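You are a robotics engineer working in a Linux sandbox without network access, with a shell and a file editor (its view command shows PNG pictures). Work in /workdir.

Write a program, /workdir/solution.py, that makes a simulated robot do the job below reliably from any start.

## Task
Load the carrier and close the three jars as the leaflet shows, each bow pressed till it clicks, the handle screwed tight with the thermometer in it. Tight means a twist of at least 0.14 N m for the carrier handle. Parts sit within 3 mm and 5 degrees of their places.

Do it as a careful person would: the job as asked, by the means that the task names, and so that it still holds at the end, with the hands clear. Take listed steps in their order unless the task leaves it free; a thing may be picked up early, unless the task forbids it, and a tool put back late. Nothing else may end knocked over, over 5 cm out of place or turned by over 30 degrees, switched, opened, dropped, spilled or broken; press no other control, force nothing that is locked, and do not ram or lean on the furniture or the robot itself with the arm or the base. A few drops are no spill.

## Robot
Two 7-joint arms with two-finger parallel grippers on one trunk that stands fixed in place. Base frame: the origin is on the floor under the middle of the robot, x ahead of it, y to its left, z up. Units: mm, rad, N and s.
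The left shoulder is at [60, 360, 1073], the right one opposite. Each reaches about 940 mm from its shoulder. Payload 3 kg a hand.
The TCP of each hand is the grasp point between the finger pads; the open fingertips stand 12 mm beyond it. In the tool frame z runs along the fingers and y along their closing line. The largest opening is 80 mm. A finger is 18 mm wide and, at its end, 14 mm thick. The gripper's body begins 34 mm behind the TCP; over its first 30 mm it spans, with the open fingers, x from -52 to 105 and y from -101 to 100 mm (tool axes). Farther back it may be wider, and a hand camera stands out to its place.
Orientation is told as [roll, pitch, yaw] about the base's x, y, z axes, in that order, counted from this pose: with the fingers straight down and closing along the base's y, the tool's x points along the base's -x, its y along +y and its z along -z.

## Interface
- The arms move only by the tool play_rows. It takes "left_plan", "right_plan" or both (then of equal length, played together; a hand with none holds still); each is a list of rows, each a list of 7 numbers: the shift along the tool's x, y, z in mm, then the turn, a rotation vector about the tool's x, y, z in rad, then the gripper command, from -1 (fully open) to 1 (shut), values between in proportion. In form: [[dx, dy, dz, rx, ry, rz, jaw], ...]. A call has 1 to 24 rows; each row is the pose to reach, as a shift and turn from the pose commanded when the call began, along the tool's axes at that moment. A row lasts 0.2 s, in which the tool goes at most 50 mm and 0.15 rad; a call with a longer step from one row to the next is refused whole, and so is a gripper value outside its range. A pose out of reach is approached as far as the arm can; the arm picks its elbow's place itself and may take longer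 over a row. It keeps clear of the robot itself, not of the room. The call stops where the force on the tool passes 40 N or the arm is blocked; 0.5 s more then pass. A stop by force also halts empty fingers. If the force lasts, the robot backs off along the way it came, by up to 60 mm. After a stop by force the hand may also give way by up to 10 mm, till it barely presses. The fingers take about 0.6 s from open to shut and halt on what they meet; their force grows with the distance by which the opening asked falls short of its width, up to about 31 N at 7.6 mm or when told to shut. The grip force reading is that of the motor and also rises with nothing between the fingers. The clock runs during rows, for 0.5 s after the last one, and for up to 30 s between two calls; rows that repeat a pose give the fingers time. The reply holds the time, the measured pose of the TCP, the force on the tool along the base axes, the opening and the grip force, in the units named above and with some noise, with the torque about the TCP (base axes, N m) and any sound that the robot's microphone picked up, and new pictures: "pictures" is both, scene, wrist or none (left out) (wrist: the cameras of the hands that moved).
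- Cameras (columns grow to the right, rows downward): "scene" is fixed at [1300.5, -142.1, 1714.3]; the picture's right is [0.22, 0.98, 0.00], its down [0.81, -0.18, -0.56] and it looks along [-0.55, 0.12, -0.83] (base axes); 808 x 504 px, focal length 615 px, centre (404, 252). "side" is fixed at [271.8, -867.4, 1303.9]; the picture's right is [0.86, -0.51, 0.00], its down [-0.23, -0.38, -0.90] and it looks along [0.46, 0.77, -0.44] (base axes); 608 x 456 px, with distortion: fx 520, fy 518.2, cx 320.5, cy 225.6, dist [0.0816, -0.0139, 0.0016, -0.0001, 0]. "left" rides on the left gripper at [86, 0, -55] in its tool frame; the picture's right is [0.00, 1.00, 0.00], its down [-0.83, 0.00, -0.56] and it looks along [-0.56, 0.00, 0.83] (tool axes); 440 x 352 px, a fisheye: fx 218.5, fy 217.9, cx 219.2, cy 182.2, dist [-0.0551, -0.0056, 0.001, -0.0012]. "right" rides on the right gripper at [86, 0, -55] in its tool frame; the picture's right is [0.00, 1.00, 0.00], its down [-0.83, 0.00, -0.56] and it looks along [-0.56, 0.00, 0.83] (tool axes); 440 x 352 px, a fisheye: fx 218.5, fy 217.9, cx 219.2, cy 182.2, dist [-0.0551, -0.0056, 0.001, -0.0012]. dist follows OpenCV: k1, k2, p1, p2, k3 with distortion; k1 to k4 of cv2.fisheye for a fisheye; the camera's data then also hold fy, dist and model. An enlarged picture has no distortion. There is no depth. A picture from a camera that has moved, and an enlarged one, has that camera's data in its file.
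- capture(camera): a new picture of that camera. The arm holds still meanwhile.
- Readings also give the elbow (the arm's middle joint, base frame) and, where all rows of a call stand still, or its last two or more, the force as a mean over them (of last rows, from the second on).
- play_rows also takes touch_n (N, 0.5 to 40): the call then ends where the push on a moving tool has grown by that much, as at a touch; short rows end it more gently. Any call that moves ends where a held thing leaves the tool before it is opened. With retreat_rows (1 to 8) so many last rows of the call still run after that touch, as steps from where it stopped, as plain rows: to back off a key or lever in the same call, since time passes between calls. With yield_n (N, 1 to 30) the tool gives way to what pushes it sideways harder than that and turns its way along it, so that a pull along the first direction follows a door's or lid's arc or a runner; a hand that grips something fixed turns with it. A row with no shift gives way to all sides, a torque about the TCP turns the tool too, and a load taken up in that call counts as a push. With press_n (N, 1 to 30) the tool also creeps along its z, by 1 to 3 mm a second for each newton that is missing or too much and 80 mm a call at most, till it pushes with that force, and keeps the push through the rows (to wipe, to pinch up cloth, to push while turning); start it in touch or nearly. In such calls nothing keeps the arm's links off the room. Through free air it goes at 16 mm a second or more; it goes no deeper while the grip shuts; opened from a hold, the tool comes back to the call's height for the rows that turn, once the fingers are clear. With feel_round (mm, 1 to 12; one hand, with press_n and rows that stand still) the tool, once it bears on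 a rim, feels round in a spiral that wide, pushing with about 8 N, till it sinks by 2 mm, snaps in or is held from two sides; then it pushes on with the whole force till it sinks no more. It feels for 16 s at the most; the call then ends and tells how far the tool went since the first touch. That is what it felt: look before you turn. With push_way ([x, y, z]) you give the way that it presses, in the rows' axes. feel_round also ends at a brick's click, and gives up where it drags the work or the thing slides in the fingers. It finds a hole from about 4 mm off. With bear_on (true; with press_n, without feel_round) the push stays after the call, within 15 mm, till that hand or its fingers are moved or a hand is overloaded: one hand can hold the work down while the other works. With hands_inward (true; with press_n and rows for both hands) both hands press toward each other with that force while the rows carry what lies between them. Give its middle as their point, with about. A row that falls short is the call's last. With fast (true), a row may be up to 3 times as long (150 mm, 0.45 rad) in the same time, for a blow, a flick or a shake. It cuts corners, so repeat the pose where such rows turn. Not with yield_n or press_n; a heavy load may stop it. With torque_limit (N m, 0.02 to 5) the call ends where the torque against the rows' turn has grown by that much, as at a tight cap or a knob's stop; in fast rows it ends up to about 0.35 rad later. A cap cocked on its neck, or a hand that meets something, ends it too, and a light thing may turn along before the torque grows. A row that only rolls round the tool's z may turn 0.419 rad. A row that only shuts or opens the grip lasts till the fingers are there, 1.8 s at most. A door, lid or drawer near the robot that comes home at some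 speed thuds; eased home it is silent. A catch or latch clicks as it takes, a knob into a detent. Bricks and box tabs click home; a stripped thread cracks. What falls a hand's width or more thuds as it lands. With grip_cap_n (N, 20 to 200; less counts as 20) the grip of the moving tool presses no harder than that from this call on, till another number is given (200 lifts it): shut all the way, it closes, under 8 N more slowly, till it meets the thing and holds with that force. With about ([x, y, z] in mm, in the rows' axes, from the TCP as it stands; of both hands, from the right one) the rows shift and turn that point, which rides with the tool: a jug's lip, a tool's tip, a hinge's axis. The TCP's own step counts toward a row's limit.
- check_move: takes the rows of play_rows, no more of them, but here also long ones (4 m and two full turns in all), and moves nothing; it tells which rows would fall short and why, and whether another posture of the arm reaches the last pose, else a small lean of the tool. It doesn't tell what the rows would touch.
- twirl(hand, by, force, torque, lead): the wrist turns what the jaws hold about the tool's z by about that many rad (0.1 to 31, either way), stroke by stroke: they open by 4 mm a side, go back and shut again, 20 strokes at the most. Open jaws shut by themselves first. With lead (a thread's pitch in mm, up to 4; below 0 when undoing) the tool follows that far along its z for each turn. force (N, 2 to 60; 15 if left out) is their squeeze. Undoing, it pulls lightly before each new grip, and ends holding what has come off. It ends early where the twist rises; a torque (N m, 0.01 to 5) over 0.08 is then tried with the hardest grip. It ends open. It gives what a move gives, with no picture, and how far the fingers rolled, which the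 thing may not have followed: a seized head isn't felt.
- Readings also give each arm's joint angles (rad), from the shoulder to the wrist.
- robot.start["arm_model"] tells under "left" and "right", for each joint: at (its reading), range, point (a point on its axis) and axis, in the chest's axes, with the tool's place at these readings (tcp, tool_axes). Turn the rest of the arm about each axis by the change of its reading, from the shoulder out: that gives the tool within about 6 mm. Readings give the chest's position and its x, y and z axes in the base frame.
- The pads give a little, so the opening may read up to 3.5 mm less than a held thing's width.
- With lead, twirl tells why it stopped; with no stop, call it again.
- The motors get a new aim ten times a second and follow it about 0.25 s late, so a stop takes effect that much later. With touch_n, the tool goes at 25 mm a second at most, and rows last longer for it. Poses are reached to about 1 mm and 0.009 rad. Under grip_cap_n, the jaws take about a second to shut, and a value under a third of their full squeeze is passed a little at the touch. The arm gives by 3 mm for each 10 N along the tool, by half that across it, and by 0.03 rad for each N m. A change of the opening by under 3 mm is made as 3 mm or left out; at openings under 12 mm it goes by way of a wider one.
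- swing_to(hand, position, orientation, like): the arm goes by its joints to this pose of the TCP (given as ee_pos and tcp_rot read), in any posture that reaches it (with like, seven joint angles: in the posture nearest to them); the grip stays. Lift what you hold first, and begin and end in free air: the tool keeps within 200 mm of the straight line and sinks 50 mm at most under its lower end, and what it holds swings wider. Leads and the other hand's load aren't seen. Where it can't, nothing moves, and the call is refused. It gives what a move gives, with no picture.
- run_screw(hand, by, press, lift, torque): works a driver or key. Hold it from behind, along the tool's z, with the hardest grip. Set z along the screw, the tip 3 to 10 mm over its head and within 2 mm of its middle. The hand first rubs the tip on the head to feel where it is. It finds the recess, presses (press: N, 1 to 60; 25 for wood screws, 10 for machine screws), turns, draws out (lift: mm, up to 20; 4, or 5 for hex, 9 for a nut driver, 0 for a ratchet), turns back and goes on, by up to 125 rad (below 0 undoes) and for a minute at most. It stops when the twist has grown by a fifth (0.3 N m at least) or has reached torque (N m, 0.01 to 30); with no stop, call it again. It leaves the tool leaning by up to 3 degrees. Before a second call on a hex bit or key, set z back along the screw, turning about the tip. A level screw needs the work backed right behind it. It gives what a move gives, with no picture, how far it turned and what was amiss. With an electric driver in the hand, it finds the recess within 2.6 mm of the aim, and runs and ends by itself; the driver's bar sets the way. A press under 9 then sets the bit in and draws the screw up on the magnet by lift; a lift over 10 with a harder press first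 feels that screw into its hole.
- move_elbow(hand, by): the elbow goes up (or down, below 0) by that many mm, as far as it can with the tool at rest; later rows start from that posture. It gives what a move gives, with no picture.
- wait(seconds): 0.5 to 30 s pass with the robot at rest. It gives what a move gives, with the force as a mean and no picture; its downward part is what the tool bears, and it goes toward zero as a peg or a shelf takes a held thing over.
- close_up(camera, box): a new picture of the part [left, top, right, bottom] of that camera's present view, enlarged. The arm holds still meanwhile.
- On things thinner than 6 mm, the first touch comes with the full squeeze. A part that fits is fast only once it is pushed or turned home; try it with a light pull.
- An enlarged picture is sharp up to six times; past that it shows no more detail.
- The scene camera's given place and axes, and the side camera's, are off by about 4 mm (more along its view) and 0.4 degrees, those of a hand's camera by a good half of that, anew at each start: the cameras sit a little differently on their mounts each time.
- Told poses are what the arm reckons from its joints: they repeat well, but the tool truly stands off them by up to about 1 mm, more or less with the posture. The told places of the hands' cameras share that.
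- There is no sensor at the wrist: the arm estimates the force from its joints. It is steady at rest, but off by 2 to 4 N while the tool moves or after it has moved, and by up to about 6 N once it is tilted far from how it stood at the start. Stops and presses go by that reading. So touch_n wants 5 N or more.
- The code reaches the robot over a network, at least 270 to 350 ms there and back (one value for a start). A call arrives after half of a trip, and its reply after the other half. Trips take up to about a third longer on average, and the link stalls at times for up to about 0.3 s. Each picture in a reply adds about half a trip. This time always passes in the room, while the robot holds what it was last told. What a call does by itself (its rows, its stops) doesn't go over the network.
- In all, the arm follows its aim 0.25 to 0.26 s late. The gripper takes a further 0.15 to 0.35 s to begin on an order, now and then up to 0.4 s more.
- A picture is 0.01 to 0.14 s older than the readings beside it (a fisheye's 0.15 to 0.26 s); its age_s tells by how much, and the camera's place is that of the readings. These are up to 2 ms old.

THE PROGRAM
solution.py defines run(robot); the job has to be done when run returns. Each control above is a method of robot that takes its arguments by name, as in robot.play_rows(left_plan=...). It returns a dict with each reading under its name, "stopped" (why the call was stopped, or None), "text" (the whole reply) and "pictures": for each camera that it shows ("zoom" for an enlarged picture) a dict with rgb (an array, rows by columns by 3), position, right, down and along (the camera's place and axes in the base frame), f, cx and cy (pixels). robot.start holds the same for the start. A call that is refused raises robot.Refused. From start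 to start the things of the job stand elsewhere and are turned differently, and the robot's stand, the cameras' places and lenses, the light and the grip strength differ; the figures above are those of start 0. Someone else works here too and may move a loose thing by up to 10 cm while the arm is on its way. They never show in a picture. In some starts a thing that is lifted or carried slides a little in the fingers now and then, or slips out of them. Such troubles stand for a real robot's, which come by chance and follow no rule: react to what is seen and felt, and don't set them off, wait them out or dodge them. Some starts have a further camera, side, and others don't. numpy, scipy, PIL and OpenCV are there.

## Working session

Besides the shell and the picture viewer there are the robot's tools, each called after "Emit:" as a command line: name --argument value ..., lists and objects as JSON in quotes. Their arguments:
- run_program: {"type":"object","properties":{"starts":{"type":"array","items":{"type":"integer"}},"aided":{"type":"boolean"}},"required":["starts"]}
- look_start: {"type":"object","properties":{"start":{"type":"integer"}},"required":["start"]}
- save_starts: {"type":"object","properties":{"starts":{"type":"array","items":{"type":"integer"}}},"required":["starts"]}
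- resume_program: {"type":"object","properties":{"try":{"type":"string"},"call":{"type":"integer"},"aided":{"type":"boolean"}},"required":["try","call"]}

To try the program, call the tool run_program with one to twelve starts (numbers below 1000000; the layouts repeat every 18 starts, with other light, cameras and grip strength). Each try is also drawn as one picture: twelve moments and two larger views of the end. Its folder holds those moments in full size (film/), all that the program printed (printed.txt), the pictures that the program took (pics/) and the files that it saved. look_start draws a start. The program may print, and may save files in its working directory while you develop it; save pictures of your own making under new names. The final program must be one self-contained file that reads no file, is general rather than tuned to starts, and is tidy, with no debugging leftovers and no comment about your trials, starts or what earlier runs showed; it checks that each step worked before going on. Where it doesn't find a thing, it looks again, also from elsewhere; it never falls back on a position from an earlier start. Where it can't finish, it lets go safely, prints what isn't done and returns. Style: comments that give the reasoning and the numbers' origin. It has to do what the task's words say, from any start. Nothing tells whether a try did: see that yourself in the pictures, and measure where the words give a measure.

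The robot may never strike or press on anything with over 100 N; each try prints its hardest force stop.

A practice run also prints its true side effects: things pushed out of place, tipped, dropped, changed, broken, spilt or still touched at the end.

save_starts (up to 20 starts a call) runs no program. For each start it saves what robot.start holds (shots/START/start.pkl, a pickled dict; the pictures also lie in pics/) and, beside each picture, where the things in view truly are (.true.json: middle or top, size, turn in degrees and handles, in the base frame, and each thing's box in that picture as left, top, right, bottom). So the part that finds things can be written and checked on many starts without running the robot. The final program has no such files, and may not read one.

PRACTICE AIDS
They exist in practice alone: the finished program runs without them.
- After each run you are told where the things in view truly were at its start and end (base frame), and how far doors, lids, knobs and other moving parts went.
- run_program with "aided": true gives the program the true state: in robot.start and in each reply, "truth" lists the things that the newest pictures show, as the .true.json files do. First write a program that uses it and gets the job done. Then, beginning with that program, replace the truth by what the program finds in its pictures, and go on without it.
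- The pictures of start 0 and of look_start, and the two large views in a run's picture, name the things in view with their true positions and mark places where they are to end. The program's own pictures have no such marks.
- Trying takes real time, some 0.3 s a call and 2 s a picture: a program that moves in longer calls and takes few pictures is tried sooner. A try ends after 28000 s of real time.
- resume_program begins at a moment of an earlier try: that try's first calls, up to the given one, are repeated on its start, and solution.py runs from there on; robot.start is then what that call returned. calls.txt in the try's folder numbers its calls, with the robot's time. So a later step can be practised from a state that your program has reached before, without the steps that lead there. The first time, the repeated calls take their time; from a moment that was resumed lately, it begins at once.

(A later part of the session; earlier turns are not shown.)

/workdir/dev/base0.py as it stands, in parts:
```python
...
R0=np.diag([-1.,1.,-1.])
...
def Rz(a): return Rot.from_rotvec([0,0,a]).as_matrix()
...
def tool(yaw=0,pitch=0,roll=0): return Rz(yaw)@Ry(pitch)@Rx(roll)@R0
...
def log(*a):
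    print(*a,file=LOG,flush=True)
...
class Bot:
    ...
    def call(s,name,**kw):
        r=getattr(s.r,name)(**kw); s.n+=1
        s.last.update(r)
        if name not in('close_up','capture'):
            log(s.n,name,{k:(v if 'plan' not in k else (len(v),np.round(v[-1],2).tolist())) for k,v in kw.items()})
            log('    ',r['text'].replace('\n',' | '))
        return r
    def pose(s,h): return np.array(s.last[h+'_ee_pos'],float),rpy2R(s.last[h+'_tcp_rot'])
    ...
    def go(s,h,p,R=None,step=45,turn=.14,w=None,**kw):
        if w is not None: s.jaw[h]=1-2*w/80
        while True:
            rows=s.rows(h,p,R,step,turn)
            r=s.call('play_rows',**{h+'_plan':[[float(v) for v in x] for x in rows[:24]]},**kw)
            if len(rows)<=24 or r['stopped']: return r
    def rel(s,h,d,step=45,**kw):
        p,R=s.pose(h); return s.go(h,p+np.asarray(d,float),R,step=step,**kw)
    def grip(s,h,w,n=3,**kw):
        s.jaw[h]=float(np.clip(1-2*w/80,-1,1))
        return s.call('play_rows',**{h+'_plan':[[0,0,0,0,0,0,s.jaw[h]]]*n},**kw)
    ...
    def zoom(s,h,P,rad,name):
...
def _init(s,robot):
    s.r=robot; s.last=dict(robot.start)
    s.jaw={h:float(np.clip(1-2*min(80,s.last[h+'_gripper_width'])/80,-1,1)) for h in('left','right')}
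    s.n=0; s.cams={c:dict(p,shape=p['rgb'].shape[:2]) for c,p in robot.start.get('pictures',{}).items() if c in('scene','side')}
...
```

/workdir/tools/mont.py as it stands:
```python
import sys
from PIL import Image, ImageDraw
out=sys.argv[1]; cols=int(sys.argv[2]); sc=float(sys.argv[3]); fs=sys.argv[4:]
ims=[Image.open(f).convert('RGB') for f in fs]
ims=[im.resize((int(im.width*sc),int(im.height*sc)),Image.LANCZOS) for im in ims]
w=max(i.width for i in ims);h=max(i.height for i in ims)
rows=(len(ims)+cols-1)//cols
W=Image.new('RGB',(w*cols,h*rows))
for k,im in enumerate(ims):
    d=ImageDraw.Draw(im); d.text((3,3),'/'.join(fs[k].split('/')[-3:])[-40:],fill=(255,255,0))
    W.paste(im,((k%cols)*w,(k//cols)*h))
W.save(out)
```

```bash
cd /workdir/runs/005_start14; grep -v "np.float" log.txt | sed -e "s/'name': 'rubber ring', //; s/'size': \[58.0, 58.0, 3.0\], //" | grep -v play_rows| grep -v "^left\|^right\|^chest" | cut -c1-230 | sed -e 's/rot=\[[^]]*\] //; s/T=\[[^]]*\] //' | grep -v "w=7[0-9]" | head -70; python3 ../../tools/mont.py /tmp/a.png 3 1. r53.png r50.png r46.png r40.png w0.png w1.png
```

```text
     t=42.2 p=[646.0, -320.6, 764.6] F=[-0.7, -1.2, -1.1] w=65.5 g=0.1 stop=None 
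     t=43.2 p=[646.2, -319.7, 762.1] F=[0.3, -1.2, -1.1] w=65.5 g=0.1 stop=None 
     t=45.4 p=[646.2, -319.6, 762.0] F=[0.5, -1.4, -1.2] w=52.9 g=0.9 stop=None 
     t=46.9 p=[646.1, -319.8, 774.1] F=[0.2, -2.0, -1.3] w=52.5 g=0.6 stop=None 
TRUTH {'centre': [646.0, -320.0, 758.0], 'yaw': -99.0, 'tilt': 0, 'foot_top_z': [757.0, 760.0]}
7 wait {'seconds': 5}
     t=53.7 p=[646.1, -319.8, 773.8] F=[0.2, -1.9, -1.3] w=52.5 g=0.0 stop=None 
TRUTH {'centre': [646.0, -320.0, 758.0], 'yaw': -99.0, 'tilt': 0, 'foot_top_z': [757.0, 760.0]}
     t=55.4 p=[646.2, -319.9, 771.6] F=[-4.7, -1.8, 17.0] w=52.5 g=0.4 stop=None 
     t=58.1 p=[646.3, -319.8, 771.8] F=[0.0, -0.7, -1.0] w=65.5 g=0.0 stop=None 
TRUTH {'centre': [646.0, -320.0, 758.0], 'yaw': -99.0, 'tilt': 0, 'foot_top_z': [757.0, 760.0]}
     t=59.6 p=[646.1, -319.4, 759.7] F=[-1.7, -0.2, 10.2] w=65.5 g=0.1 stop=None 
     t=61.9 p=[646.1, -319.9, 759.7] F=[-0.2, -1.8, 10.9] w=51.0 g=2.2 stop=None 
     t=63.1 p=[645.5, -320.4, 765.1] F=[1.4, -1.8, -0.2] w=50.2 g=1.5 stop=None 
TRUTH {'centre': [646.0, -320.0, 758.0], 'yaw': -99.0, 'tilt': 0, 'foot_top_z': [757.0, 760.0]}
17 wait {'seconds': 5}
     t=69.9 p=[645.5, -320.2, 766.1] F=[1.3, -1.7, -1.0] w=50.3 g=2.4 stop=None 
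TRUTH {'centre': [646.0, -320.0, 758.0], 'yaw': -99.0, 'tilt': 0, 'foot_top_z': [757.0, 760.0]}
     t=72.0 p=[645.8, -319.7, 759.5] F=[1.7, -0.9, -0.2] w=50.2 g=0.7 stop=stopped in row 2 (right hand): the force on the tool passed its limit at 60 N (the readings are from after the
     t=74.0 p=[645.8, -319.8, 759.6] F=[1.8, -1.6, -0.1] w=66.3 g=0.1 stop=None stops so far: 1, the hardest at 60 N
TRUTH {'centre': [647.0, -320.0, 758.0], 'yaw': -99.0, 'tilt': 0, 'foot_top_z': [757.0, 760.0]}
     t=75.5 p=[647.3, -320.2, 762.6] F=[0.6, -0.4, -0.2] w=66.3 g=0.0 stop=None stops so far: 1, the hardest at 60 N
     t=78.0 p=[647.4, -319.8, 762.8] F=[0.9, -0.9, 0.3] w=45.7 g=0.8 stop=None stops so far: 1, the hardest at 60 N
     t=79.5 p=[647.2, -320.1, 774.2] F=[-0.9, -1.0, -1.8] w=45.6 g=0.1 stop=None stops so far: 1, the hardest at 60 N
TRUTH {'centre': [647.0, -320.0, 758.0], 'yaw': -97.0, 'tilt': 0, 'foot_top_z': [757.0, 760.0]}
27 wait {'seconds': 5}
     t=86.3 p=[647.1, -320.0, 774.0] F=[-1.0, -1.3, -1.3] w=45.6 g=0.0 stop=None stops so far: 1, the hardest at 60 N
TRUTH {'centre': [647.0, -320.0, 758.0], 'yaw': -97.0, 'tilt': 0, 'foot_top_z': [757.0, 760.0]}
     t=88.0 p=[647.0, -320.1, 771.4] F=[-6.2, -2.7, 17.7] w=45.6 g=0.1 stop=None stops so far: 1, the hardest at 60 N
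     t=90.6 p=[647.5, -320.3, 771.0] F=[1.3, -1.3, -0.4] w=65.6 g=0.0 stop=None stops so far: 1, the hardest at 60 N
TRUTH {'centre': [647.0, -320.0, 758.0], 'yaw': -97.0, 'tilt': 0, 'foot_top_z': [757.0, 760.0]}
     t=92.3 p=[646.0, -319.3, 759.6] F=[1.9, -0.5, -0.2] w=65.6 g=0.1 stop=stopped in row 1 (right hand): the force on the tool passed its limit at 43 N (the readings are from after the
     t=94.7 p=[646.5, -319.4, 760.2] F=[0.7, 0.6, 2.1] w=41.8 g=20.1 stop=None stops so far: 2, the hardest at 60 N
     t=95.9 p=[645.9, -320.1, 771.0] F=[-0.6, -2.1, -4.3] w=41.8 g=20.4 stop=None stops so far: 2, the hardest at 60 N
TRUTH {'centre': [647.0, -320.0, 769.0], 'yaw': -97.0, 'tilt': 2, 'foot_top_z': [766.0, 772.0]}
37 wait {'seconds': 5}
     t=102.7 p=[646.1, -319.9, 771.1] F=[-0.7, -2.3, -4.3] w=41.8 g=20.3 stop=None stops so far: 2, the hardest at 60 N
TRUTH {'centre': [647.0, -320.0, 769.0], 'yaw': -97.0, 'tilt': 2, 'foot_top_z': [766.0, 772.0]}
     t=104.6 p=[646.4, -319.2, 761.2] F=[-0.2, -1.3, -0.8] w=41.8 g=20.8 stop=None stops so far: 2, the hardest at 60 N
     t=106.8 p=[646.4, -319.2, 760.7] F=[-0.5, -1.3, 0.4] w=66.0 g=0.0 stop=None stops so far: 2, the hardest at 60 N
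TRUTH {'centre': [647.0, -319.0, 758.0], 'yaw': -97.0, 'tilt': 0, 'foot_top_z': [757.0, 760.0]}
     t=108.3 p=[645.7, -319.5, 790.2] F=[0.6, -1.2, -1.0] w=66.0 g=0.1 stop=None stops so far: 2, the hardest at 60 N
     t=110.6 p=[646.1, -319.2, 790.7] F=[0.4, -1.7, -0.7] w=20.2 g=0.1 stop=None stops so far: 2, the hardest at 60 N
     t=111.8 p=[651.8, -294.1, 788.2] F=[0.7, 0.9, -0.9] w=20.2 g=0.1 stop=None stops so far: 2, the hardest at 60 N
     t=113.2 p=[651.6, -293.0, 768.8] F=[-0.6, -1.1, 2.9] w=20.2 g=0.0 stop=None stops so far: 2, the hardest at 60 N
     t=114.6 p=[652.3, -292.9, 769.0] F=[-1.3, -1.7, 4.1] w=6.0 g=37.9 stop=None stops so far: 2, the hardest at 60 N
     t=116.5 p=[651.3, -292.9, 781.5] F=[0.9, -1.5, 0.0] w=6.0 g=37.8 stop=None stops so far: 2, the hardest at 60 N
TRUTH {'centre': [648.0, -318.0, 771.0], 'yaw': -95.0, 'tilt': 1, 'foot_top_z': [770.0, 773.0]}
51 wait {'seconds': 5}
     t=123.3 p=[651.4, -292.8, 781.5] F=[0.8, -1.6, 0.0] w=6.0 g=37.8 stop=None stops so far: 2, the hardest at 60 N
TRUTH {'centre': [648.0, -318.0, 771.0], 'yaw': -95.0, 'tilt': 1, 'foot_top_z': [769.0, 773.0]}
     t=125.2 p=[651.8, -292.7, 768.7] F=[0.0, -0.7, 2.6] w=6.0 g=37.8 stop=None stops so far: 2, the hardest at 60 N
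     t=127.2 p=[651.7, -292.3, 768.6] F=[-0.2, 0.0, 3.6] w=19.9 g=0.0 stop=None stops so far: 2, the hardest at 60 N
     t=128.5 p=[651.2, -292.9, 846.7] F=[0.3, 0.0, -1.5] w=20.1 g=0.0 stop=None stops so far: 2, the hardest at 60 N
time: 135.0
stops so far: 2, the hardest at 60 N
stopped in row 10 (left hand): the force on the tool changed by as much as was asked; the commanded pose now lies on the row's line, as far along as the tool got
     t=137.9 p=[559.6, 150.1, 761.8] F=[0.2, -0.4, 0.2] w=0.0 g=29.4 stop=None stops so far: 2, the hardest at 60 N
     t=141.5 p=[559.7, 150.4, 752.3] F=[0.1, -1.3, 1.0] w=0.0 g=29.8 stop=stopped in row 14 (left hand): the force on the tool changed by as much as was asked; the commanded pose now lies 
62 wait {'seconds': 1}
     t=143.4 p=[559.7, 150.3, 752.3] F=[0.1, -1.4, 1.0] w=0.0 g=29.3 stop=None stops so far: 2, the hardest at 60 N
     t=143.4 p=[651.6, -292.8, 847.4] F=[0.0, -2.2, 0.2] w=20.1 g=0.1 stop=None stops so far: 2, the hardest at 60 N
     t=144.6 p=[559.6, 150.4, 811.8] F=[-1.6, -1.5, -0.4] w=0.0 g=29.4 stop=None stops so far: 2, the hardest at 60 N
```

View /tmp/a.png

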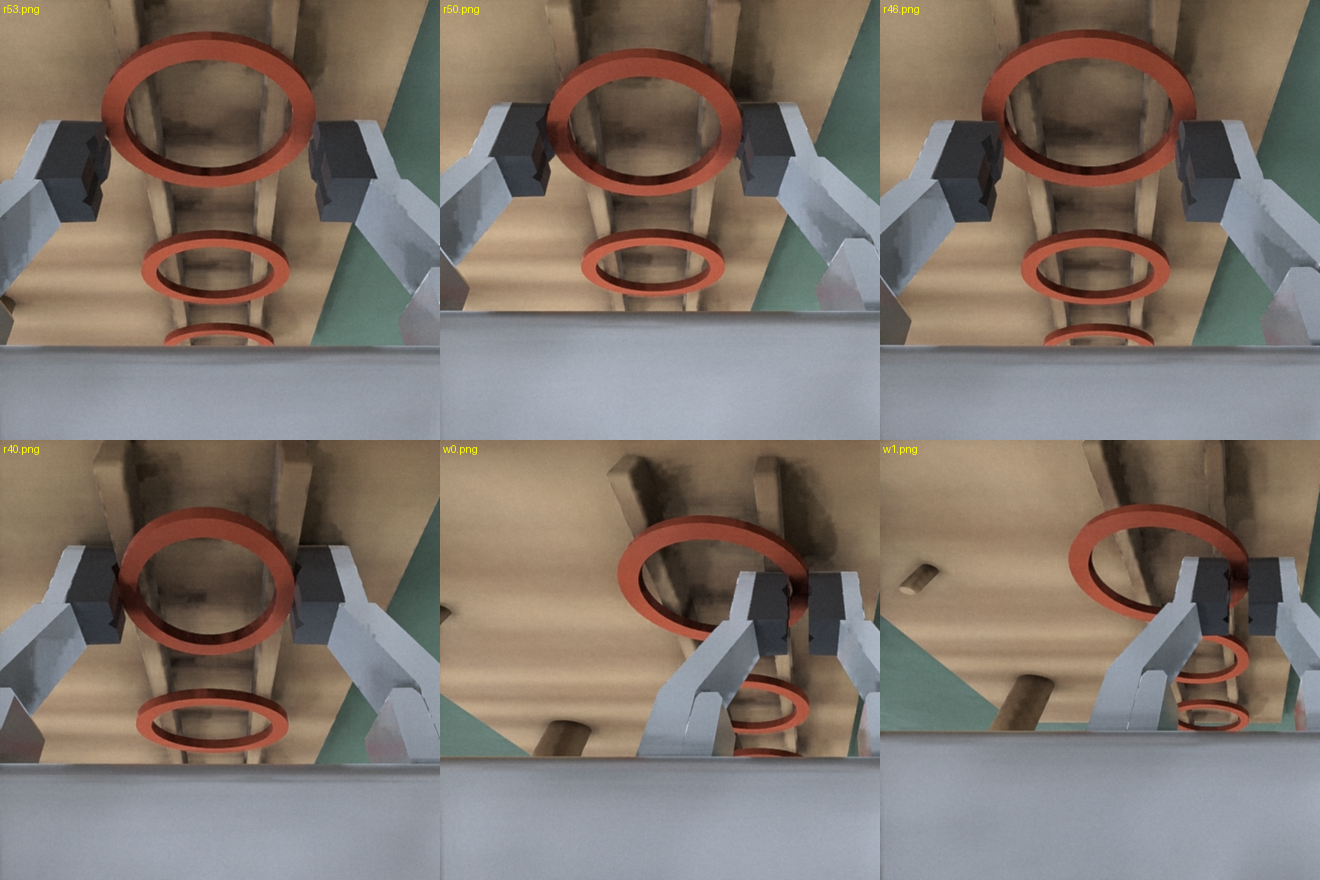

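```bash
cd /workdir; cat >> dev/base0.py <<'EOF'
def _fine(s,h,p,R,tol=.3,n=4,**kw):
    r=s.go(h,p,R,**kw)
    for i in range(n):
        q,Q=s.pose(h)
        if r['stopped'] or (np.linalg.norm(q-p)<tol and Rot.from_matrix(Q.T@R).magnitude()<.005): break
        r=s.go(h,p,R)
    return r
Bot.fine=_fine
def axes(x=None,y=None,z=None):
    if x is None: x=np.cross(y,z)
    if y is None: y=np.cross(z,x)
    return np.stack([x,y,z],1).astype(float)
def uv(a): return np.array([np.cos(a),np.sin(a),0])
EOF
cat > dev/e4.py <<'EOF'
def run(robot):
    b=Bot(robot); L,R='left','right'
    P=np.array([646,-320,758.5]); J=np.array([620.3,-36.6,821])
    Rr=tool(-10*D); off=Rr@[0,-26,0]
    b.go(R,P+off+[0,0,40],Rr,w=20); b.fine(R,P+off+[0,0,11.3],Rr,step=10)
    b.grip(R,0,1); b.rel(R,[0,0,100]); b.go(R,J+off+[0,0,40],Rr); b.fine(R,J+off+[0,0,16],Rr)
    b.zoom(R,J,40,'r0'); b.tr('ring',J,R)
    b.fine(R,J+off+[0,0,12.5],Rr);b.zoom(R,J,40,'r1'); b.tr('ring',J,R)
    b.grip(R,12,4);b.zoom(R,J,40,'r2'); b.tr('ring',J,R)
    b.rel(R,[0,0,40]);b.zoom(R,J,40,'r3'); b.tr('ring',J,R)
    b.go(R,[560,-330,950],tool(0,0),w=80)
    P=np.array([653,62,740.]); Rr=tool(0)
    b.go(L,P+[0,0,120],tool(-70*D)); Rr=tool(-70*D)
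    b.fine(L,P+[0,0,14],Rr); b.grip(L,0,1); b.rel(L,[0,0,110]); b.fine(L,J+[0,0,20],Rr); b.zoom(L,J,40,'l0'); b.tr('lid',J,L)
    b.go(L,J+[0,0,5],Rr,step=2,touch_n=6); b.zoom(L,J,40,'l1'); b.grip(L,70,3); b.rel(L,[0,0,60]);b.zoom(L,J,40,'l2'); b.tr('lid',J,L); b.tr('ring',J,L)
    # bow
    C=np.array([583,389,740.]); u=uv((-171-90)*D); 
    G=C+u*(-11+4.7)+[0,0,13]; R1=axes(x=-u,z=[0,0,-1])
    b.go(L,G+[0,0,130],tool(0),w=78); b.go(L,G+[0,0,60],R1); b.fine(L,G,R1); b.zoom(L,G,45,'b0'); b.grip(L,0,1); b.zoom(L,G,45,'b1')
    b.rel(L,[0,0,120])
    H=np.array([520,0,950.]); s=np.sqrt(.5)
    R1=axes(x=[0,s,-s],z=[0,-s,-s]); R2=axes(x=[0,-s,-s],z=[0,s,-s])
    b.go(L,H,R1); b.fine(L,H,R1)
    T=H+R1@[-(11+3.5+12),0,7]
    b.go(R,T-R2[:,2]*60,R2,w=34); b.zoom(R,T,45,'b2'); b.tr('bow',H,R)
    b.fine(R,T,R2,step=10); b.zoom(R,T,45,'b3'); b.zoom(L,T,45,'b4');b.zoom('scene',T,130,'b5')
    b.grip(R,0,1); b.grip(L,80,1); b.go(L,H-R1[:,2]*80,R1); b.zoom(R,T,45,'b6'); b.tr('bow',H,R)
    b.go(L,[500,250,980],tool())
    Rr=tool(7*D); b.go(R,J+[0,0,80],Rr); b.fine(R,J+[0,0,8+15.5+30],Rr); b.zoom(R,J,45,'b7'); b.tr('bow',J,R)
EOF
cat dev/base0.py dev/e4.py > solution.py
```

```text
(no output)
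```

Emit:
resume_program --try "004_start14" --call 21 --aided true

```text
start 14: the program crashed; ended at 135 s after 79 calls; force stops 0; side effects: none; picture: runs/006_start14/film.png
truly, at the start (base frame, mm): jar carrier middle [628.0, -94.0, 751.0], turned 7.0 degrees; small jar of apricots middle [585.0, 262.0, 778.0], turned -133.0 degrees; rubber ring middle [646.0, -320.0, 758.0], turned -100.0 degrees; glass lid middle [653.0, 62.0, 746.0], turned -6.0 degrees; small jar of apricots middle [860.0, 271.0, 778.0], turned -24.0 degrees; rubber ring middle [735.0, -335.0, 758.0], turned -100.0 degrees; glass lid middle [842.0, -103.0, 746.0], turned 64.0 degrees; small jar of apricots middle [676.0, 203.0, 778.0], turned 90.0 degrees; rubber ring middle [823.0, -350.0, 758.0], turned -100.0 degrees; glass lid middle [838.0, 154.0, 746.0], turned -83.0 degrees; dial thermometer middle [604.0, -461.0, 760.0], turned -141.0 degrees; spring bow middle [583.0, 389.0, 746.0], turned -171.0 degrees; spring bow middle [699.0, 278.0, 746.0], turned 9.0 degrees; spring bow middle [759.0, 146.0, 746.0], turned 61.0 degrees; carrier handle middle [660.0, -515.0, 757.0], turned 30.0 degrees; draining board middle [726.0, -389.0, 765.0], turned -100.0 degrees
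truly, at the end (base frame, mm): jar carrier middle [627.0, -93.0, 751.0], turned 7.0 degrees; small jar of apricots middle [621.0, -37.0, 783.0], turned -134.0 degrees; rubber ring middle [621.0, -37.0, 813.0], turned -103.0 degrees; glass lid middle [621.0, -38.0, 821.0], turned -6.0 degrees; small jar of apricots middle [860.0, 271.0, 778.0], turned -24.0 degrees; rubber ring middle [735.0, -335.0, 758.0], turned -100.0 degrees; glass lid middle [842.0, -103.0, 746.0], turned 64.0 degrees; small jar of apricots middle [676.0, 203.0, 778.0], turned 90.0 degrees; rubber ring middle [823.0, -350.0, 758.0], turned -100.0 degrees; glass lid middle [838.0, 154.0, 746.0], turned -83.0 degrees; dial thermometer middle [604.0, -461.0, 760.0], turned -141.0 degrees; spring bow middle [599.0, 319.0, 746.0], turned -172.0 degrees; spring bow middle [699.0, 278.0, 746.0], turned 9.0 degrees; spring bow middle [759.0, 146.0, 746.0], turned 61.0 degrees; carrier handle middle [660.0, -515.0, 757.0], turned 30.0 degrees
Traceback (most recent call last):
  File "solution.py", line 138, in run
    b.fine(R,T,R2,step=10); b.zoom(R,T,45,'b3'); b.zoom(L,T,45,'b4');b.zoom('scene',T,130,'b5')
                                                                     ~~~~~~^^^^^^^^^^^^^^^^^^^^
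  File "solution.py", line 61, in zoom
    k=s.cams[h]; v=P-k['position']; x,y,z=v@k['right'],v@k['down'],v@k['along']
      ~~~~~~^^^
KeyError: 'scene'
```

```bash
cd /workdir; cat > tools/lg.sh <<'EOF'
#!/bin/bash
# compact log view
grep -v "np.float" $1 | grep -v "^left\|^right\|^chest" | sed -e "s/'size': \[[^]]*\], //; s/stop=None//; s/stopped in row/STOP/; s/; the commanded pose.*got//; s/the force on the tool changed by as much as was asked/touch/" | awk '/^[0-9]+ /{printf "%s %s ", $1, substr($2,1,5); next}{print}' | sed -e 's/  */ /g' | cut -c1-${2:-220}
EOF
chmod +x tools/lg.sh; cd runs/006_start14; ../../tools/lg.sh log.txt | sed -e 's/T=\[[^]]*\] //' | head -75;  python3 ../../tools/mont.py /tmp/a.png 4 .9 r0.png r1.png r2.png r3.png l0.png l1.png l2.png b0.png b1.png b2.png b3.png b4.png
```

```text
1 play_ t=40.0 p=[641.2, -345.3, 798.3] rot=[0.003, -0.002, -0.171] F=[0.2, 0.2, -0.2] w=19.7 g=0.0 
2 play_ t=41.5 p=[641.4, -345.3, 770.1] rot=[-0.005, 0.0, -0.179] F=[0.9, -0.5, -0.3] w=19.7 g=0.0 
3 play_ t=42.5 p=[641.4, -345.5, 769.7] rot=[0.004, -0.002, -0.169] F=[-0.1, -0.9, -1.9] w=19.7 g=0.1 
4 play_ t=43.5 p=[641.2, -345.7, 769.6] rot=[-0.004, 0.006, -0.178] F=[0.9, -0.4, -0.9] w=19.7 g=0.0 
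5 play_ t=44.6 p=[641.8, -345.6, 770.0] rot=[-0.002, -0.004, -0.178] F=[0.8, 1.2, -1.0] w=19.7 g=0.0 
6 play_ t=45.6 p=[642.3, -345.9, 769.9] rot=[0.007, 0.004, -0.169] F=[1.0, 0.5, -1.2] w=19.7 g=0.0 
7 play_ t=47.2 p=[642.3, -346.0, 769.9] rot=[0.007, 0.004, -0.169] F=[1.0, 0.4, -1.3] w=5.8 g=38.3 
8 play_ t=48.6 p=[641.4, -345.2, 870.0] rot=[0.007, 0.005, -0.169] F=[1.3, -0.3, -0.5] w=6.0 g=38.5 
9 play_ t=50.9 p=[616.7, -62.5, 859.9] rot=[-0.003, -0.005, -0.173] F=[1.3, -3.3, -0.3] w=6.0 g=37.6 
10 play_ t=52.0 p=[615.7, -62.3, 836.6] rot=[0.0, 0.005, -0.181] F=[0.3, -1.3, -1.1] w=6.0 g=38.1 
11 play_ t=53.0 p=[615.5, -62.5, 836.7] rot=[-0.002, -0.004, -0.173] F=[0.4, -1.2, -1.3] w=6.0 g=38.0 
12 play_ t=54.1 p=[615.9, -61.3, 837.6] rot=[-0.002, -0.004, -0.175] F=[0.8, -1.7, -0.2] w=6.0 g=38.1 
13 play_ t=55.1 p=[616.3, -63.0, 837.0] rot=[0.0, 0.005, -0.173] F=[0.5, -0.8, 0.5] w=6.0 g=37.3 
14 play_ t=56.1 p=[616.2, -61.5, 837.0] rot=[0.0, 0.005, -0.173] F=[0.8, 0.2, -0.7] w=6.0 g=38.4 
TRUTH {'name': 'rubber ring', 'centre': [621.0, -37.0, 825.0], 'yaw': -103.0, 'tilt': 0, 'foot_top_z': [824.0, 827.0]}
17 play_ t=58.2 p=[615.3, -62.4, 833.5] rot=[-0.002, -0.003, -0.175] F=[1.0, 0.0, -0.7] w=6.0 g=37.8 
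18 play_ t=59.2 p=[615.3, -62.2, 833.6] rot=[0.009, -0.005, -0.173] F=[0.8, -0.2, 0.0] w=6.0 g=38.1 
19 play_ t=60.2 p=[616.3, -62.6, 833.6] rot=[0.0, 0.005, -0.173] F=[0.4, -0.5, 1.2] w=6.0 g=38.1 
20 play_ t=61.2 p=[615.5, -62.6, 833.6] rot=[-0.002, -0.004, -0.183] F=[0.6, -0.3, -0.6] w=6.0 g=37.8 
21 play_ t=62.3 p=[616.2, -62.0, 833.1] rot=[-0.002, 0.002, -0.171] F=[0.1, 1.0, -0.8] w=6.0 g=38.4 
TRUTH {'name': 'rubber ring', 'centre': [621.0, -37.0, 822.0], 'yaw': -103.0, 'tilt': 0, 'foot_top_z': [820.0, 823.0]}
24 play_ t=65.3 p=[616.0, -61.6, 833.0] rot=[-0.002, 0.002, -0.171] F=[0.7, 1.1, -0.6] w=12.1 g=0.0 
TRUTH {'name': 'rubber ring', 'centre': [621.0, -37.0, 813.0], 'yaw': -103.0, 'tilt': 0, 'foot_top_z': [812.0, 815.0]}
27 play_ t=67.3 p=[615.8, -62.1, 872.9] rot=[-0.002, 0.002, -0.173] F=[0.9, -0.9, -1.2] w=12.1 g=0.1 
TRUTH {'name': 'rubber ring', 'centre': [621.0, -37.0, 813.0], 'yaw': -103.0, 'tilt': 0, 'foot_top_z': [812.0, 815.0]}
30 play_ t=70.5 p=[560.4, -329.9, 950.1] rot=[0.0, 0.0, 0.001] F=[1.5, -0.3, -0.6] w=80.1 g=0.0 
31 play_ t=73.9 p=[653.0, 63.2, 860.6] rot=[0.004, -0.002, -1.218] F=[0.2, -1.0, -0.8] w=79.6 g=0.1 
32 play_ t=75.3 p=[652.6, 60.9, 754.2] rot=[0.003, 0.0, -1.229] F=[-0.7, -0.9, 1.0] w=79.6 g=0.1 
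33 play_ t=76.3 p=[652.7, 62.6, 754.0] rot=[-0.009, -0.004, -1.219] F=[-1.2, -0.4, 0.0] w=79.6 g=0.0 
34 play_ t=77.3 p=[653.2, 62.2, 753.8] rot=[0.004, 0.0, -1.218] F=[0.0, -1.4, 0.7] w=79.6 g=0.1 
35 play_ t=78.4 p=[653.6, 62.1, 753.9] rot=[-0.003, 0.003, -1.225] F=[-0.5, -0.4, -0.4] w=79.6 g=0.1 
36 play_ t=79.4 p=[652.4, 62.2, 753.9] rot=[-0.001, 0.003, -1.225] F=[-0.9, -1.2, 0.0] w=79.6 g=0.1 
37 play_ t=81.3 p=[652.3, 62.4, 753.9] rot=[0.003, 0.0, -1.225] F=[-0.4, -0.8, -0.2] w=55.9 g=37.8 
38 play_ t=83.5 p=[653.2, 61.4, 864.5] rot=[0.003, 0.0, -1.225] F=[-1.1, -0.7, 0.0] w=55.9 g=37.8 
39 play_ t=84.9 p=[620.4, -36.3, 840.2] rot=[0.0, 0.002, -1.215] F=[-1.4, -0.4, -0.6] w=55.9 g=38.5 
40 play_ t=85.9 p=[620.2, -37.1, 841.0] rot=[-0.004, 0.0, -1.225] F=[-1.4, -1.1, -0.9] w=55.9 g=38.1 
41 play_ t=86.9 p=[620.2, -37.1, 840.9] rot=[-0.004, 0.0, -1.225] F=[-1.5, -1.2, -0.7] w=55.9 g=38.3 
42 play_ t=88.0 p=[619.9, -36.0, 841.0] rot=[0.006, -0.005, -1.216] F=[-1.4, -1.4, -0.1] w=55.9 g=38.0 
43 play_ t=89.0 p=[620.6, -37.1, 841.1] rot=[0.003, 0.003, -1.223] F=[-0.9, 0.0, 0.5] w=55.9 g=38.2 
TRUTH {'name': 'glass lid', 'centre': [621.0, -38.0, 834.0], 'yaw': -6.0, 'tilt': 0, 'foot_top_z': [827.0, 841.0]}
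46 play_ t=92.5 p=[620.8, -36.6, 828.7] rot=[0.005, -0.002, -1.223] F=[-1.7, -1.3, 2.8] w=55.9 g=37.9 
48 play_ t=95.3 p=[621.0, -36.7, 828.7] rot=[0.005, 0.0, -1.223] F=[-2.0, -0.8, -0.5] w=69.9 g=0.0 
49 play_ t=96.6 p=[620.6, -36.5, 886.8] rot=[0.0, 0.002, -1.223] F=[0.3, -0.4, -0.1] w=69.9 g=0.0 
TRUTH {'name': 'glass lid', 'centre': [621.0, -38.0, 821.0], 'yaw': -6.0, 'tilt': 0, 'foot_top_z': [815.0, 828.0]}
TRUTH {'name': 'rubber ring', 'centre': [621.0, -37.0, 813.0], 'yaw': -103.0, 'tilt': 0, 'foot_top_z': [812.0, 815.0]}
53 play_ t=100.9 p=[584.3, 383.0, 881.9] rot=[-0.002, -0.002, 0.003] F=[-1.3, -0.6, 0.4] w=77.9 g=0.1 
54 play_ t=104.3 p=[583.8, 382.9, 812.7] rot=[0.0, 0.005, 1.731] F=[-1.1, -1.2, 0.0] w=77.9 g=0.0 
55 play_ t=105.6 p=[583.9, 382.1, 753.3] rot=[0.002, -0.007, 1.726] F=[-0.5, 0.8, 0.9] w=77.9 g=0.0 
56 play_ t=106.7 p=[584.2, 383.6, 753.2] rot=[0.0, 0.0, 1.724] F=[-0.8, 0.1, -1.0] w=77.9 g=0.0 
57 play_ t=107.8 p=[583.7, 382.5, 752.4] rot=[0.0, 0.0, 1.726] F=[-0.2, -0.4, 0.2] w=77.9 g=0.1 
58 play_ t=108.8 p=[583.9, 382.6, 753.7] rot=[0.0, 0.0, 1.724] F=[0.0, -1.2, -0.2] w=77.9 g=0.0 
59 play_ t=109.8 p=[583.6, 382.6, 752.3] rot=[0.0, 0.0, 1.733] F=[-0.4, -1.3, 0.2] w=77.9 g=0.0 
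61 play_ t=112.1 p=[583.6, 382.6, 752.3] rot=[0.002, 0.0, 1.733] F=[-0.6, -1.4, 0.3] w=0.0 g=29.4 
63 play_ t=114.2 p=[583.5, 383.2, 872.3] rot=[0.0, 0.0, 1.733] F=[-1.0, -0.7, 0.3] w=0.0 g=29.4 
64 play_ t=117.5 p=[560.8, 248.6, 900.8] rot=[0.335, -0.208, 2.691] F=[-1.0, 0.0, -0.6] w=0.0 g=28.8 left hand out of reach, approached as far as the arm can: row 8 (row 8: joint 7 at its end (1 is 
65 play_ t=119.3 p=[560.3, 245.1, 901.1] rot=[0.337, -0.217, 2.707] F=[-1.2, -0.7, -0.5] w=0.0 g=29.5 left hand out of reach, approached as far as the arm can: row 1 (row 1: joint 7 at its end (1 is
66 play_ t=120.3 p=[560.3, 245.1, 900.6] rot=[0.337, -0.217, 2.707] F=[-0.3, -0.8, -0.1] w=0.0 g=29.5 left hand out of reach, approached as far as the arm can: row 1 (row 1: joint 7 at its end (1 is
67 play_ t=121.3 p=[559.9, 244.1, 901.6] rot=[0.335, -0.217, 2.707] F=[-1.4, 0.3, 0.5] w=0.0 g=29.8 left hand out of reach, approached as far as the arm can: row 1 (row 1: joint 2, 7 at its end (1 i
68 play_ t=122.3 p=[560.0, 244.0, 901.8] rot=[0.337, -0.216, 2.707] F=[-1.6, 0.4, 0.6] w=0.0 g=29.5 left hand out of reach, approached as far as the arm can: row 1 (row 1: joint 2, 7 at its end (1 i
69 play_ t=123.3 p=[560.0, 244.0, 901.8] rot=[0.337, -0.216, 2.707] F=[-1.6, 0.3, 0.6] w=0.0 g=29.6 left hand out of reach, approached as far as the arm can: row 1 (row 1: joint 2, 7 at its end (1 is
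70 play_ t=126.9 p=[519.6, -65.5, 1006.1] rot=[-0.002, -0.787, 1.578] F=[-1.3, -1.3, 1.2] w=33.8 g=0.0 
TRUTH {'name': 'spring bow', 'centre': [759.0, 146.0, 746.0], 'yaw': 61.0, 'tilt': 90, 'foot_top_z': [740.0, 752.0]}
73 play_ t=129.9 p=[520.1, -23.8, 964.2] rot=[0.002, -0.787, 1.568] F=[0.3, -0.9, 3.2] w=33.8 g=0.0 
74 play_ t=130.9 p=[520.6, -24.0, 963.1] rot=[0.002, -0.787, 1.566] F=[-0.7, -1.6, 2.5] w=33.8 g=0.0 
75 play_ t=131.9 p=[519.6, -23.9, 964.0] rot=[0.002, -0.787, 1.566] F=[-0.4, -1.9, 2.4] w=33.8 g=0.2 
76 play_ t=133.0 p=[519.7, -23.9, 963.9] rot=[0.005, -0.778, 1.572] F=[-0.3, -0.9, 2.9] w=33.8 g=0.1 
77 play_ t=134.0 p=[520.7, -23.0, 963.9] rot=[-0.01, -0.785, 1.574] F=[0.6, -1.2, 1.6] w=33.8 g=0.1 
```

View /tmp/a.png

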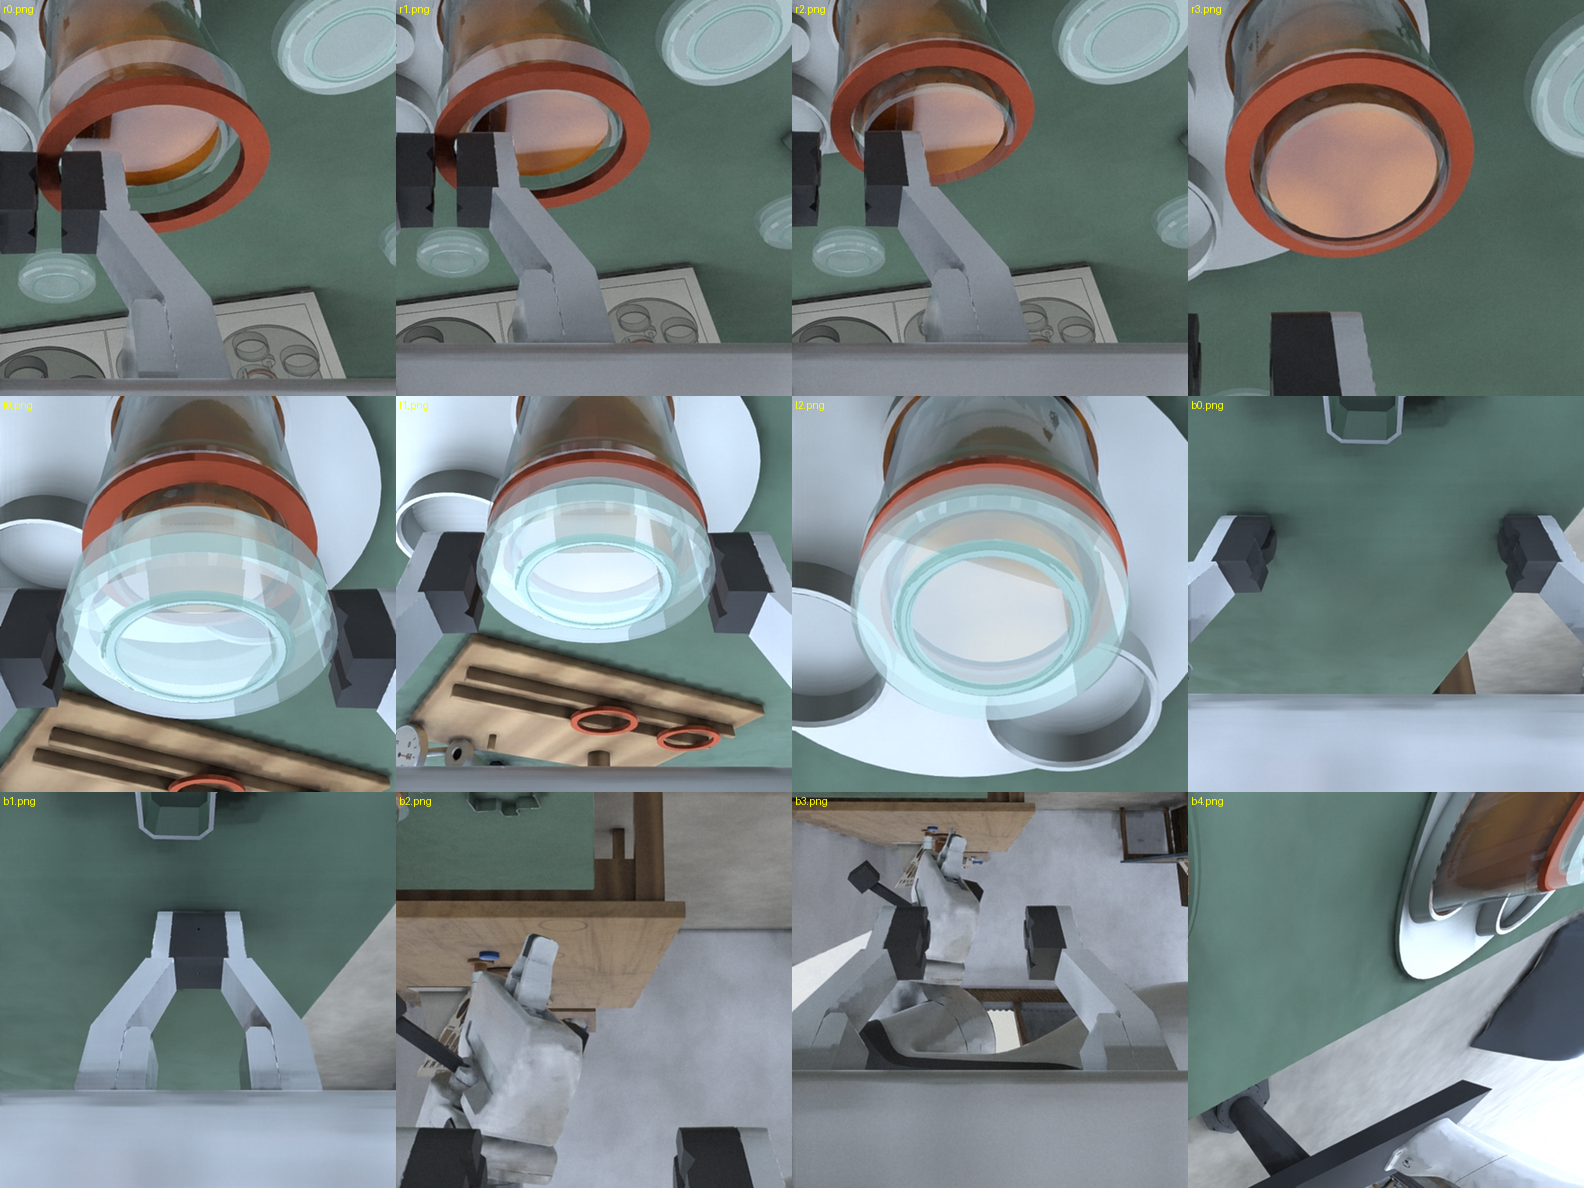

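```bash
cd /workdir; cat >> dev/base0.py <<'EOF'
import time
SH={'left':np.array([60,360,1073.]),'right':np.array([60,-360,1073.])}
def split(h,p,R):
    z=R[:,2]; ax=np.cross([0,0,-1.],z); n=np.linalg.norm(ax); t=ax/n*np.arctan2(n,-z[2]) if n>1e-9 else np.zeros(3)
    Y=Rot.from_rotvec(-t).as_matrix()@R@R0; yaw=np.arctan2(Y[1,0],Y[0,0])
    mid=np.arctan2(p[1]-SH[h][1],p[0]-SH[h][0])+(45*D if h=='right' else -45*D)
    return t,mid+(yaw-mid+np.pi)%(2*np.pi)-np.pi
def join(t,yaw): return Rot.from_rotvec(t).as_matrix()@Rz(yaw)@R0
def _cmd(s,h):
    if not hasattr(s,'c'): s.c={}
    if h not in s.c: s.c[h]=s.pose(h)
    return s.c[h]
Bot.cmd=_cmd
def _go(s,h,p,R=None,step=45,turn=.14,w=None,**kw):
    if w is not None: s.jaw[h]=1-2*w/80
    p=np.asarray(p,float); p0,Ra=s.cmd(h)
    if R is None: R=Ra
    t0,y0=split(h,p0,Ra); t1,y1=split(h,p,R)
    n=max(1,int(np.ceil(max(np.linalg.norm(p-p0)/step,(abs(y1-y0)+np.linalg.norm(t1-t0))/turn))))
    way=[(p0+(p-p0)*k/n,join(t0+(t1-t0)*k/n,y0+(y1-y0)*k/n)) for k in range(1,n+1)]
    while way:
        part,way=way[:20],way[20:]; pc,Rc=s.cmd(h)
        rows=[[float(v) for v in (*(Rc.T@(q-pc)),*Rot.from_matrix(Rc.T@Q).as_rotvec(),s.jaw[h])] for q,Q in part]
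        r=s.call('play_rows',**{h+'_plan':rows},**kw)
        if r['stopped'] or 'out of reach' in r['text'] or 'press_n' in kw: s.c[h]=s.pose(h); return r
        s.c[h]=part[-1]
    return r
Bot.go=_go
Bot.fine=lambda s,h,p,R,**kw: s.go(h,p,R,**kw)
def _rel(s,h,d,step=45,**kw):
    p,R=s.cmd(h); return s.go(h,p+np.asarray(d,float),R,step=step,**kw)
Bot.rel=_rel
def _init2(s,robot):
    _init(s,robot)
    if 'scene' not in s.cams: s.call('capture',camera='scene')
Bot.__init__=_init2
EOF
cat > dev/e5.py <<'EOF'
def run(robot):
    t00=time.time()
    b=Bot(robot); L,R='left','right'; J=np.array([620.5,-37,821])
    b.go(L,[600,100,900],tool(),w=78)
    log('SERVO')
    for i in range(14):
        r=b.rel(L,[.15,0,0]); log('E',np.round(b.pose(L)[0]-b.cmd(L)[0],2),r['left_tcp_rot'],r['left_joint angles'])
    for i in range(3):
        r=b.grip(L,78,2); log('E',np.round(b.pose(L)[0]-b.cmd(L)[0],2),r['left_tcp_rot'],r['left_joint angles'])
    for i in range(8):
        r=b.rel(L,[0,0,-2]); log('E',np.round(b.pose(L)[0]-b.cmd(L)[0],2),r['left_tcp_rot'],r['left_joint angles'])
    log('TIME',time.time()-t00)
    C=np.array([583,389,740.])
    for hh in (150,100,60,35):
        t=b.tr('bow',C); C[:2]=t['centre'][:2]; u=uv((t['yaw']-90)*D)
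        G=C+u*(-11+4.7)+[0,0,13]; R1=axes(x=-u,z=[0,0,-1])
        b.go(L,G+[0,0,hh],R1)
    log('TIME',time.time()-t00)
    b.go(L,G,R1,step=10); b.zoom(L,G,45,'b0'); b.grip(L,0,1); b.zoom(L,G,45,'b1')
    b.rel(L,[0,0,120])
    H=np.array([520,0,950.]); s=np.sqrt(.5)
    R1=axes(x=[0,s,-s],z=[0,-s,-s]); R2=axes(x=[0,-s,-s],z=[0,s,-s])
    b.go(L,H,R1)
    T=H+R1@[-(11+3.5+12),0,7]
    b.go(R,T-R2[:,2]*60,R2,w=34); b.zoom(R,T,45,'b2'); b.tr('bow',H,R)
    b.fine(R,T,R2,step=10); b.zoom(R,T,45,'b3'); b.zoom(L,T,45,'b4');b.zoom('scene',T,130,'b5')
    b.grip(R,0,1); b.grip(L,80,1); b.go(L,H-R1[:,2]*80,R1); b.zoom(R,T,45,'b6'); b.tr('bow',H,R)
    b.go(L,[500,250,980],tool())
    Rr=tool(7*D); b.go(R,J+[0,0,80],Rr); b.fine(R,J+[0,0,7+15.5+30],Rr); b.zoom(R,J,45,'b7'); b.tr('bow',J,R)
    log('TIME',time.time()-t00)
EOF
cat dev/base0.py dev/e5.py > solution.py; grep -n "" runs/006_start14/calls.txt | sed -n 70,76p
```

```text
70:70 96.6 s play_rows
71:71 97.0 s close_up
72:72 97.5 s capture
73:73 97.9 s capture
74:74 100.9 s play_rows
75:75 104.3 s play_rows
76:76 105.6 s play_rows
```

Emit:
resume_program --try "006_start14" --call 73 --aided true

```text
start 14: the program ran to its end; ended at 174 s after 59 calls; force stops 1, the hardest at 41 N; side effects: none; picture: runs/007_start14/film.png
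truly, at the start (base frame, mm): jar carrier middle [628.0, -94.0, 751.0], turned 7.0 degrees; small jar of apricots middle [585.0, 262.0, 778.0], turned -133.0 degrees; rubber ring middle [646.0, -320.0, 758.0], turned -100.0 degrees; glass lid middle [653.0, 62.0, 746.0], turned -6.0 degrees; small jar of apricots middle [860.0, 271.0, 778.0], turned -24.0 degrees; rubber ring middle [735.0, -335.0, 758.0], turned -100.0 degrees; glass lid middle [842.0, -103.0, 746.0], turned 64.0 degrees; small jar of apricots middle [676.0, 203.0, 778.0], turned 90.0 degrees; rubber ring middle [823.0, -350.0, 758.0], turned -100.0 degrees; glass lid middle [838.0, 154.0, 746.0], turned -83.0 degrees; dial thermometer middle [604.0, -461.0, 760.0], turned -141.0 degrees; spring bow middle [583.0, 389.0, 746.0], turned -171.0 degrees; spring bow middle [699.0, 278.0, 746.0], turned 9.0 degrees; spring bow middle [759.0, 146.0, 746.0], turned 61.0 degrees; carrier handle middle [660.0, -515.0, 757.0], turned 30.0 degrees; draining board middle [726.0, -389.0, 765.0], turned -100.0 degrees
truly, at the end (base frame, mm): jar carrier middle [627.0, -93.0, 751.0], turned 7.0 degrees; small jar of apricots middle [621.0, -37.0, 783.0], turned -134.0 degrees; rubber ring middle [621.0, -37.0, 813.0], turned -103.0 degrees; glass lid middle [621.0, -38.0, 821.0], turned -6.0 degrees; small jar of apricots middle [860.0, 271.0, 778.0], turned -24.0 degrees; rubber ring middle [735.0, -335.0, 758.0], turned -100.0 degrees; glass lid middle [842.0, -103.0, 746.0], turned 64.0 degrees; small jar of apricots middle [676.0, 203.0, 778.0], turned 90.0 degrees; rubber ring middle [823.0, -350.0, 758.0], turned -100.0 degrees; glass lid middle [838.0, 154.0, 746.0], turned -83.0 degrees; dial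 thermometer middle [604.0, -461.0, 760.0], turned -141.0 degrees; spring bow middle [599.0, 319.0, 746.0], turned -172.0 degrees; spring bow middle [699.0, 278.0, 746.0], turned 9.0 degrees; spring bow middle [759.0, 146.0, 746.0], turned 61.0 degrees; carrier handle middle [660.0, -515.0, 757.0], turned 30.0 degrees; draining board middle [726.0, -389.0, 765.0], turned -100.0 degrees
```

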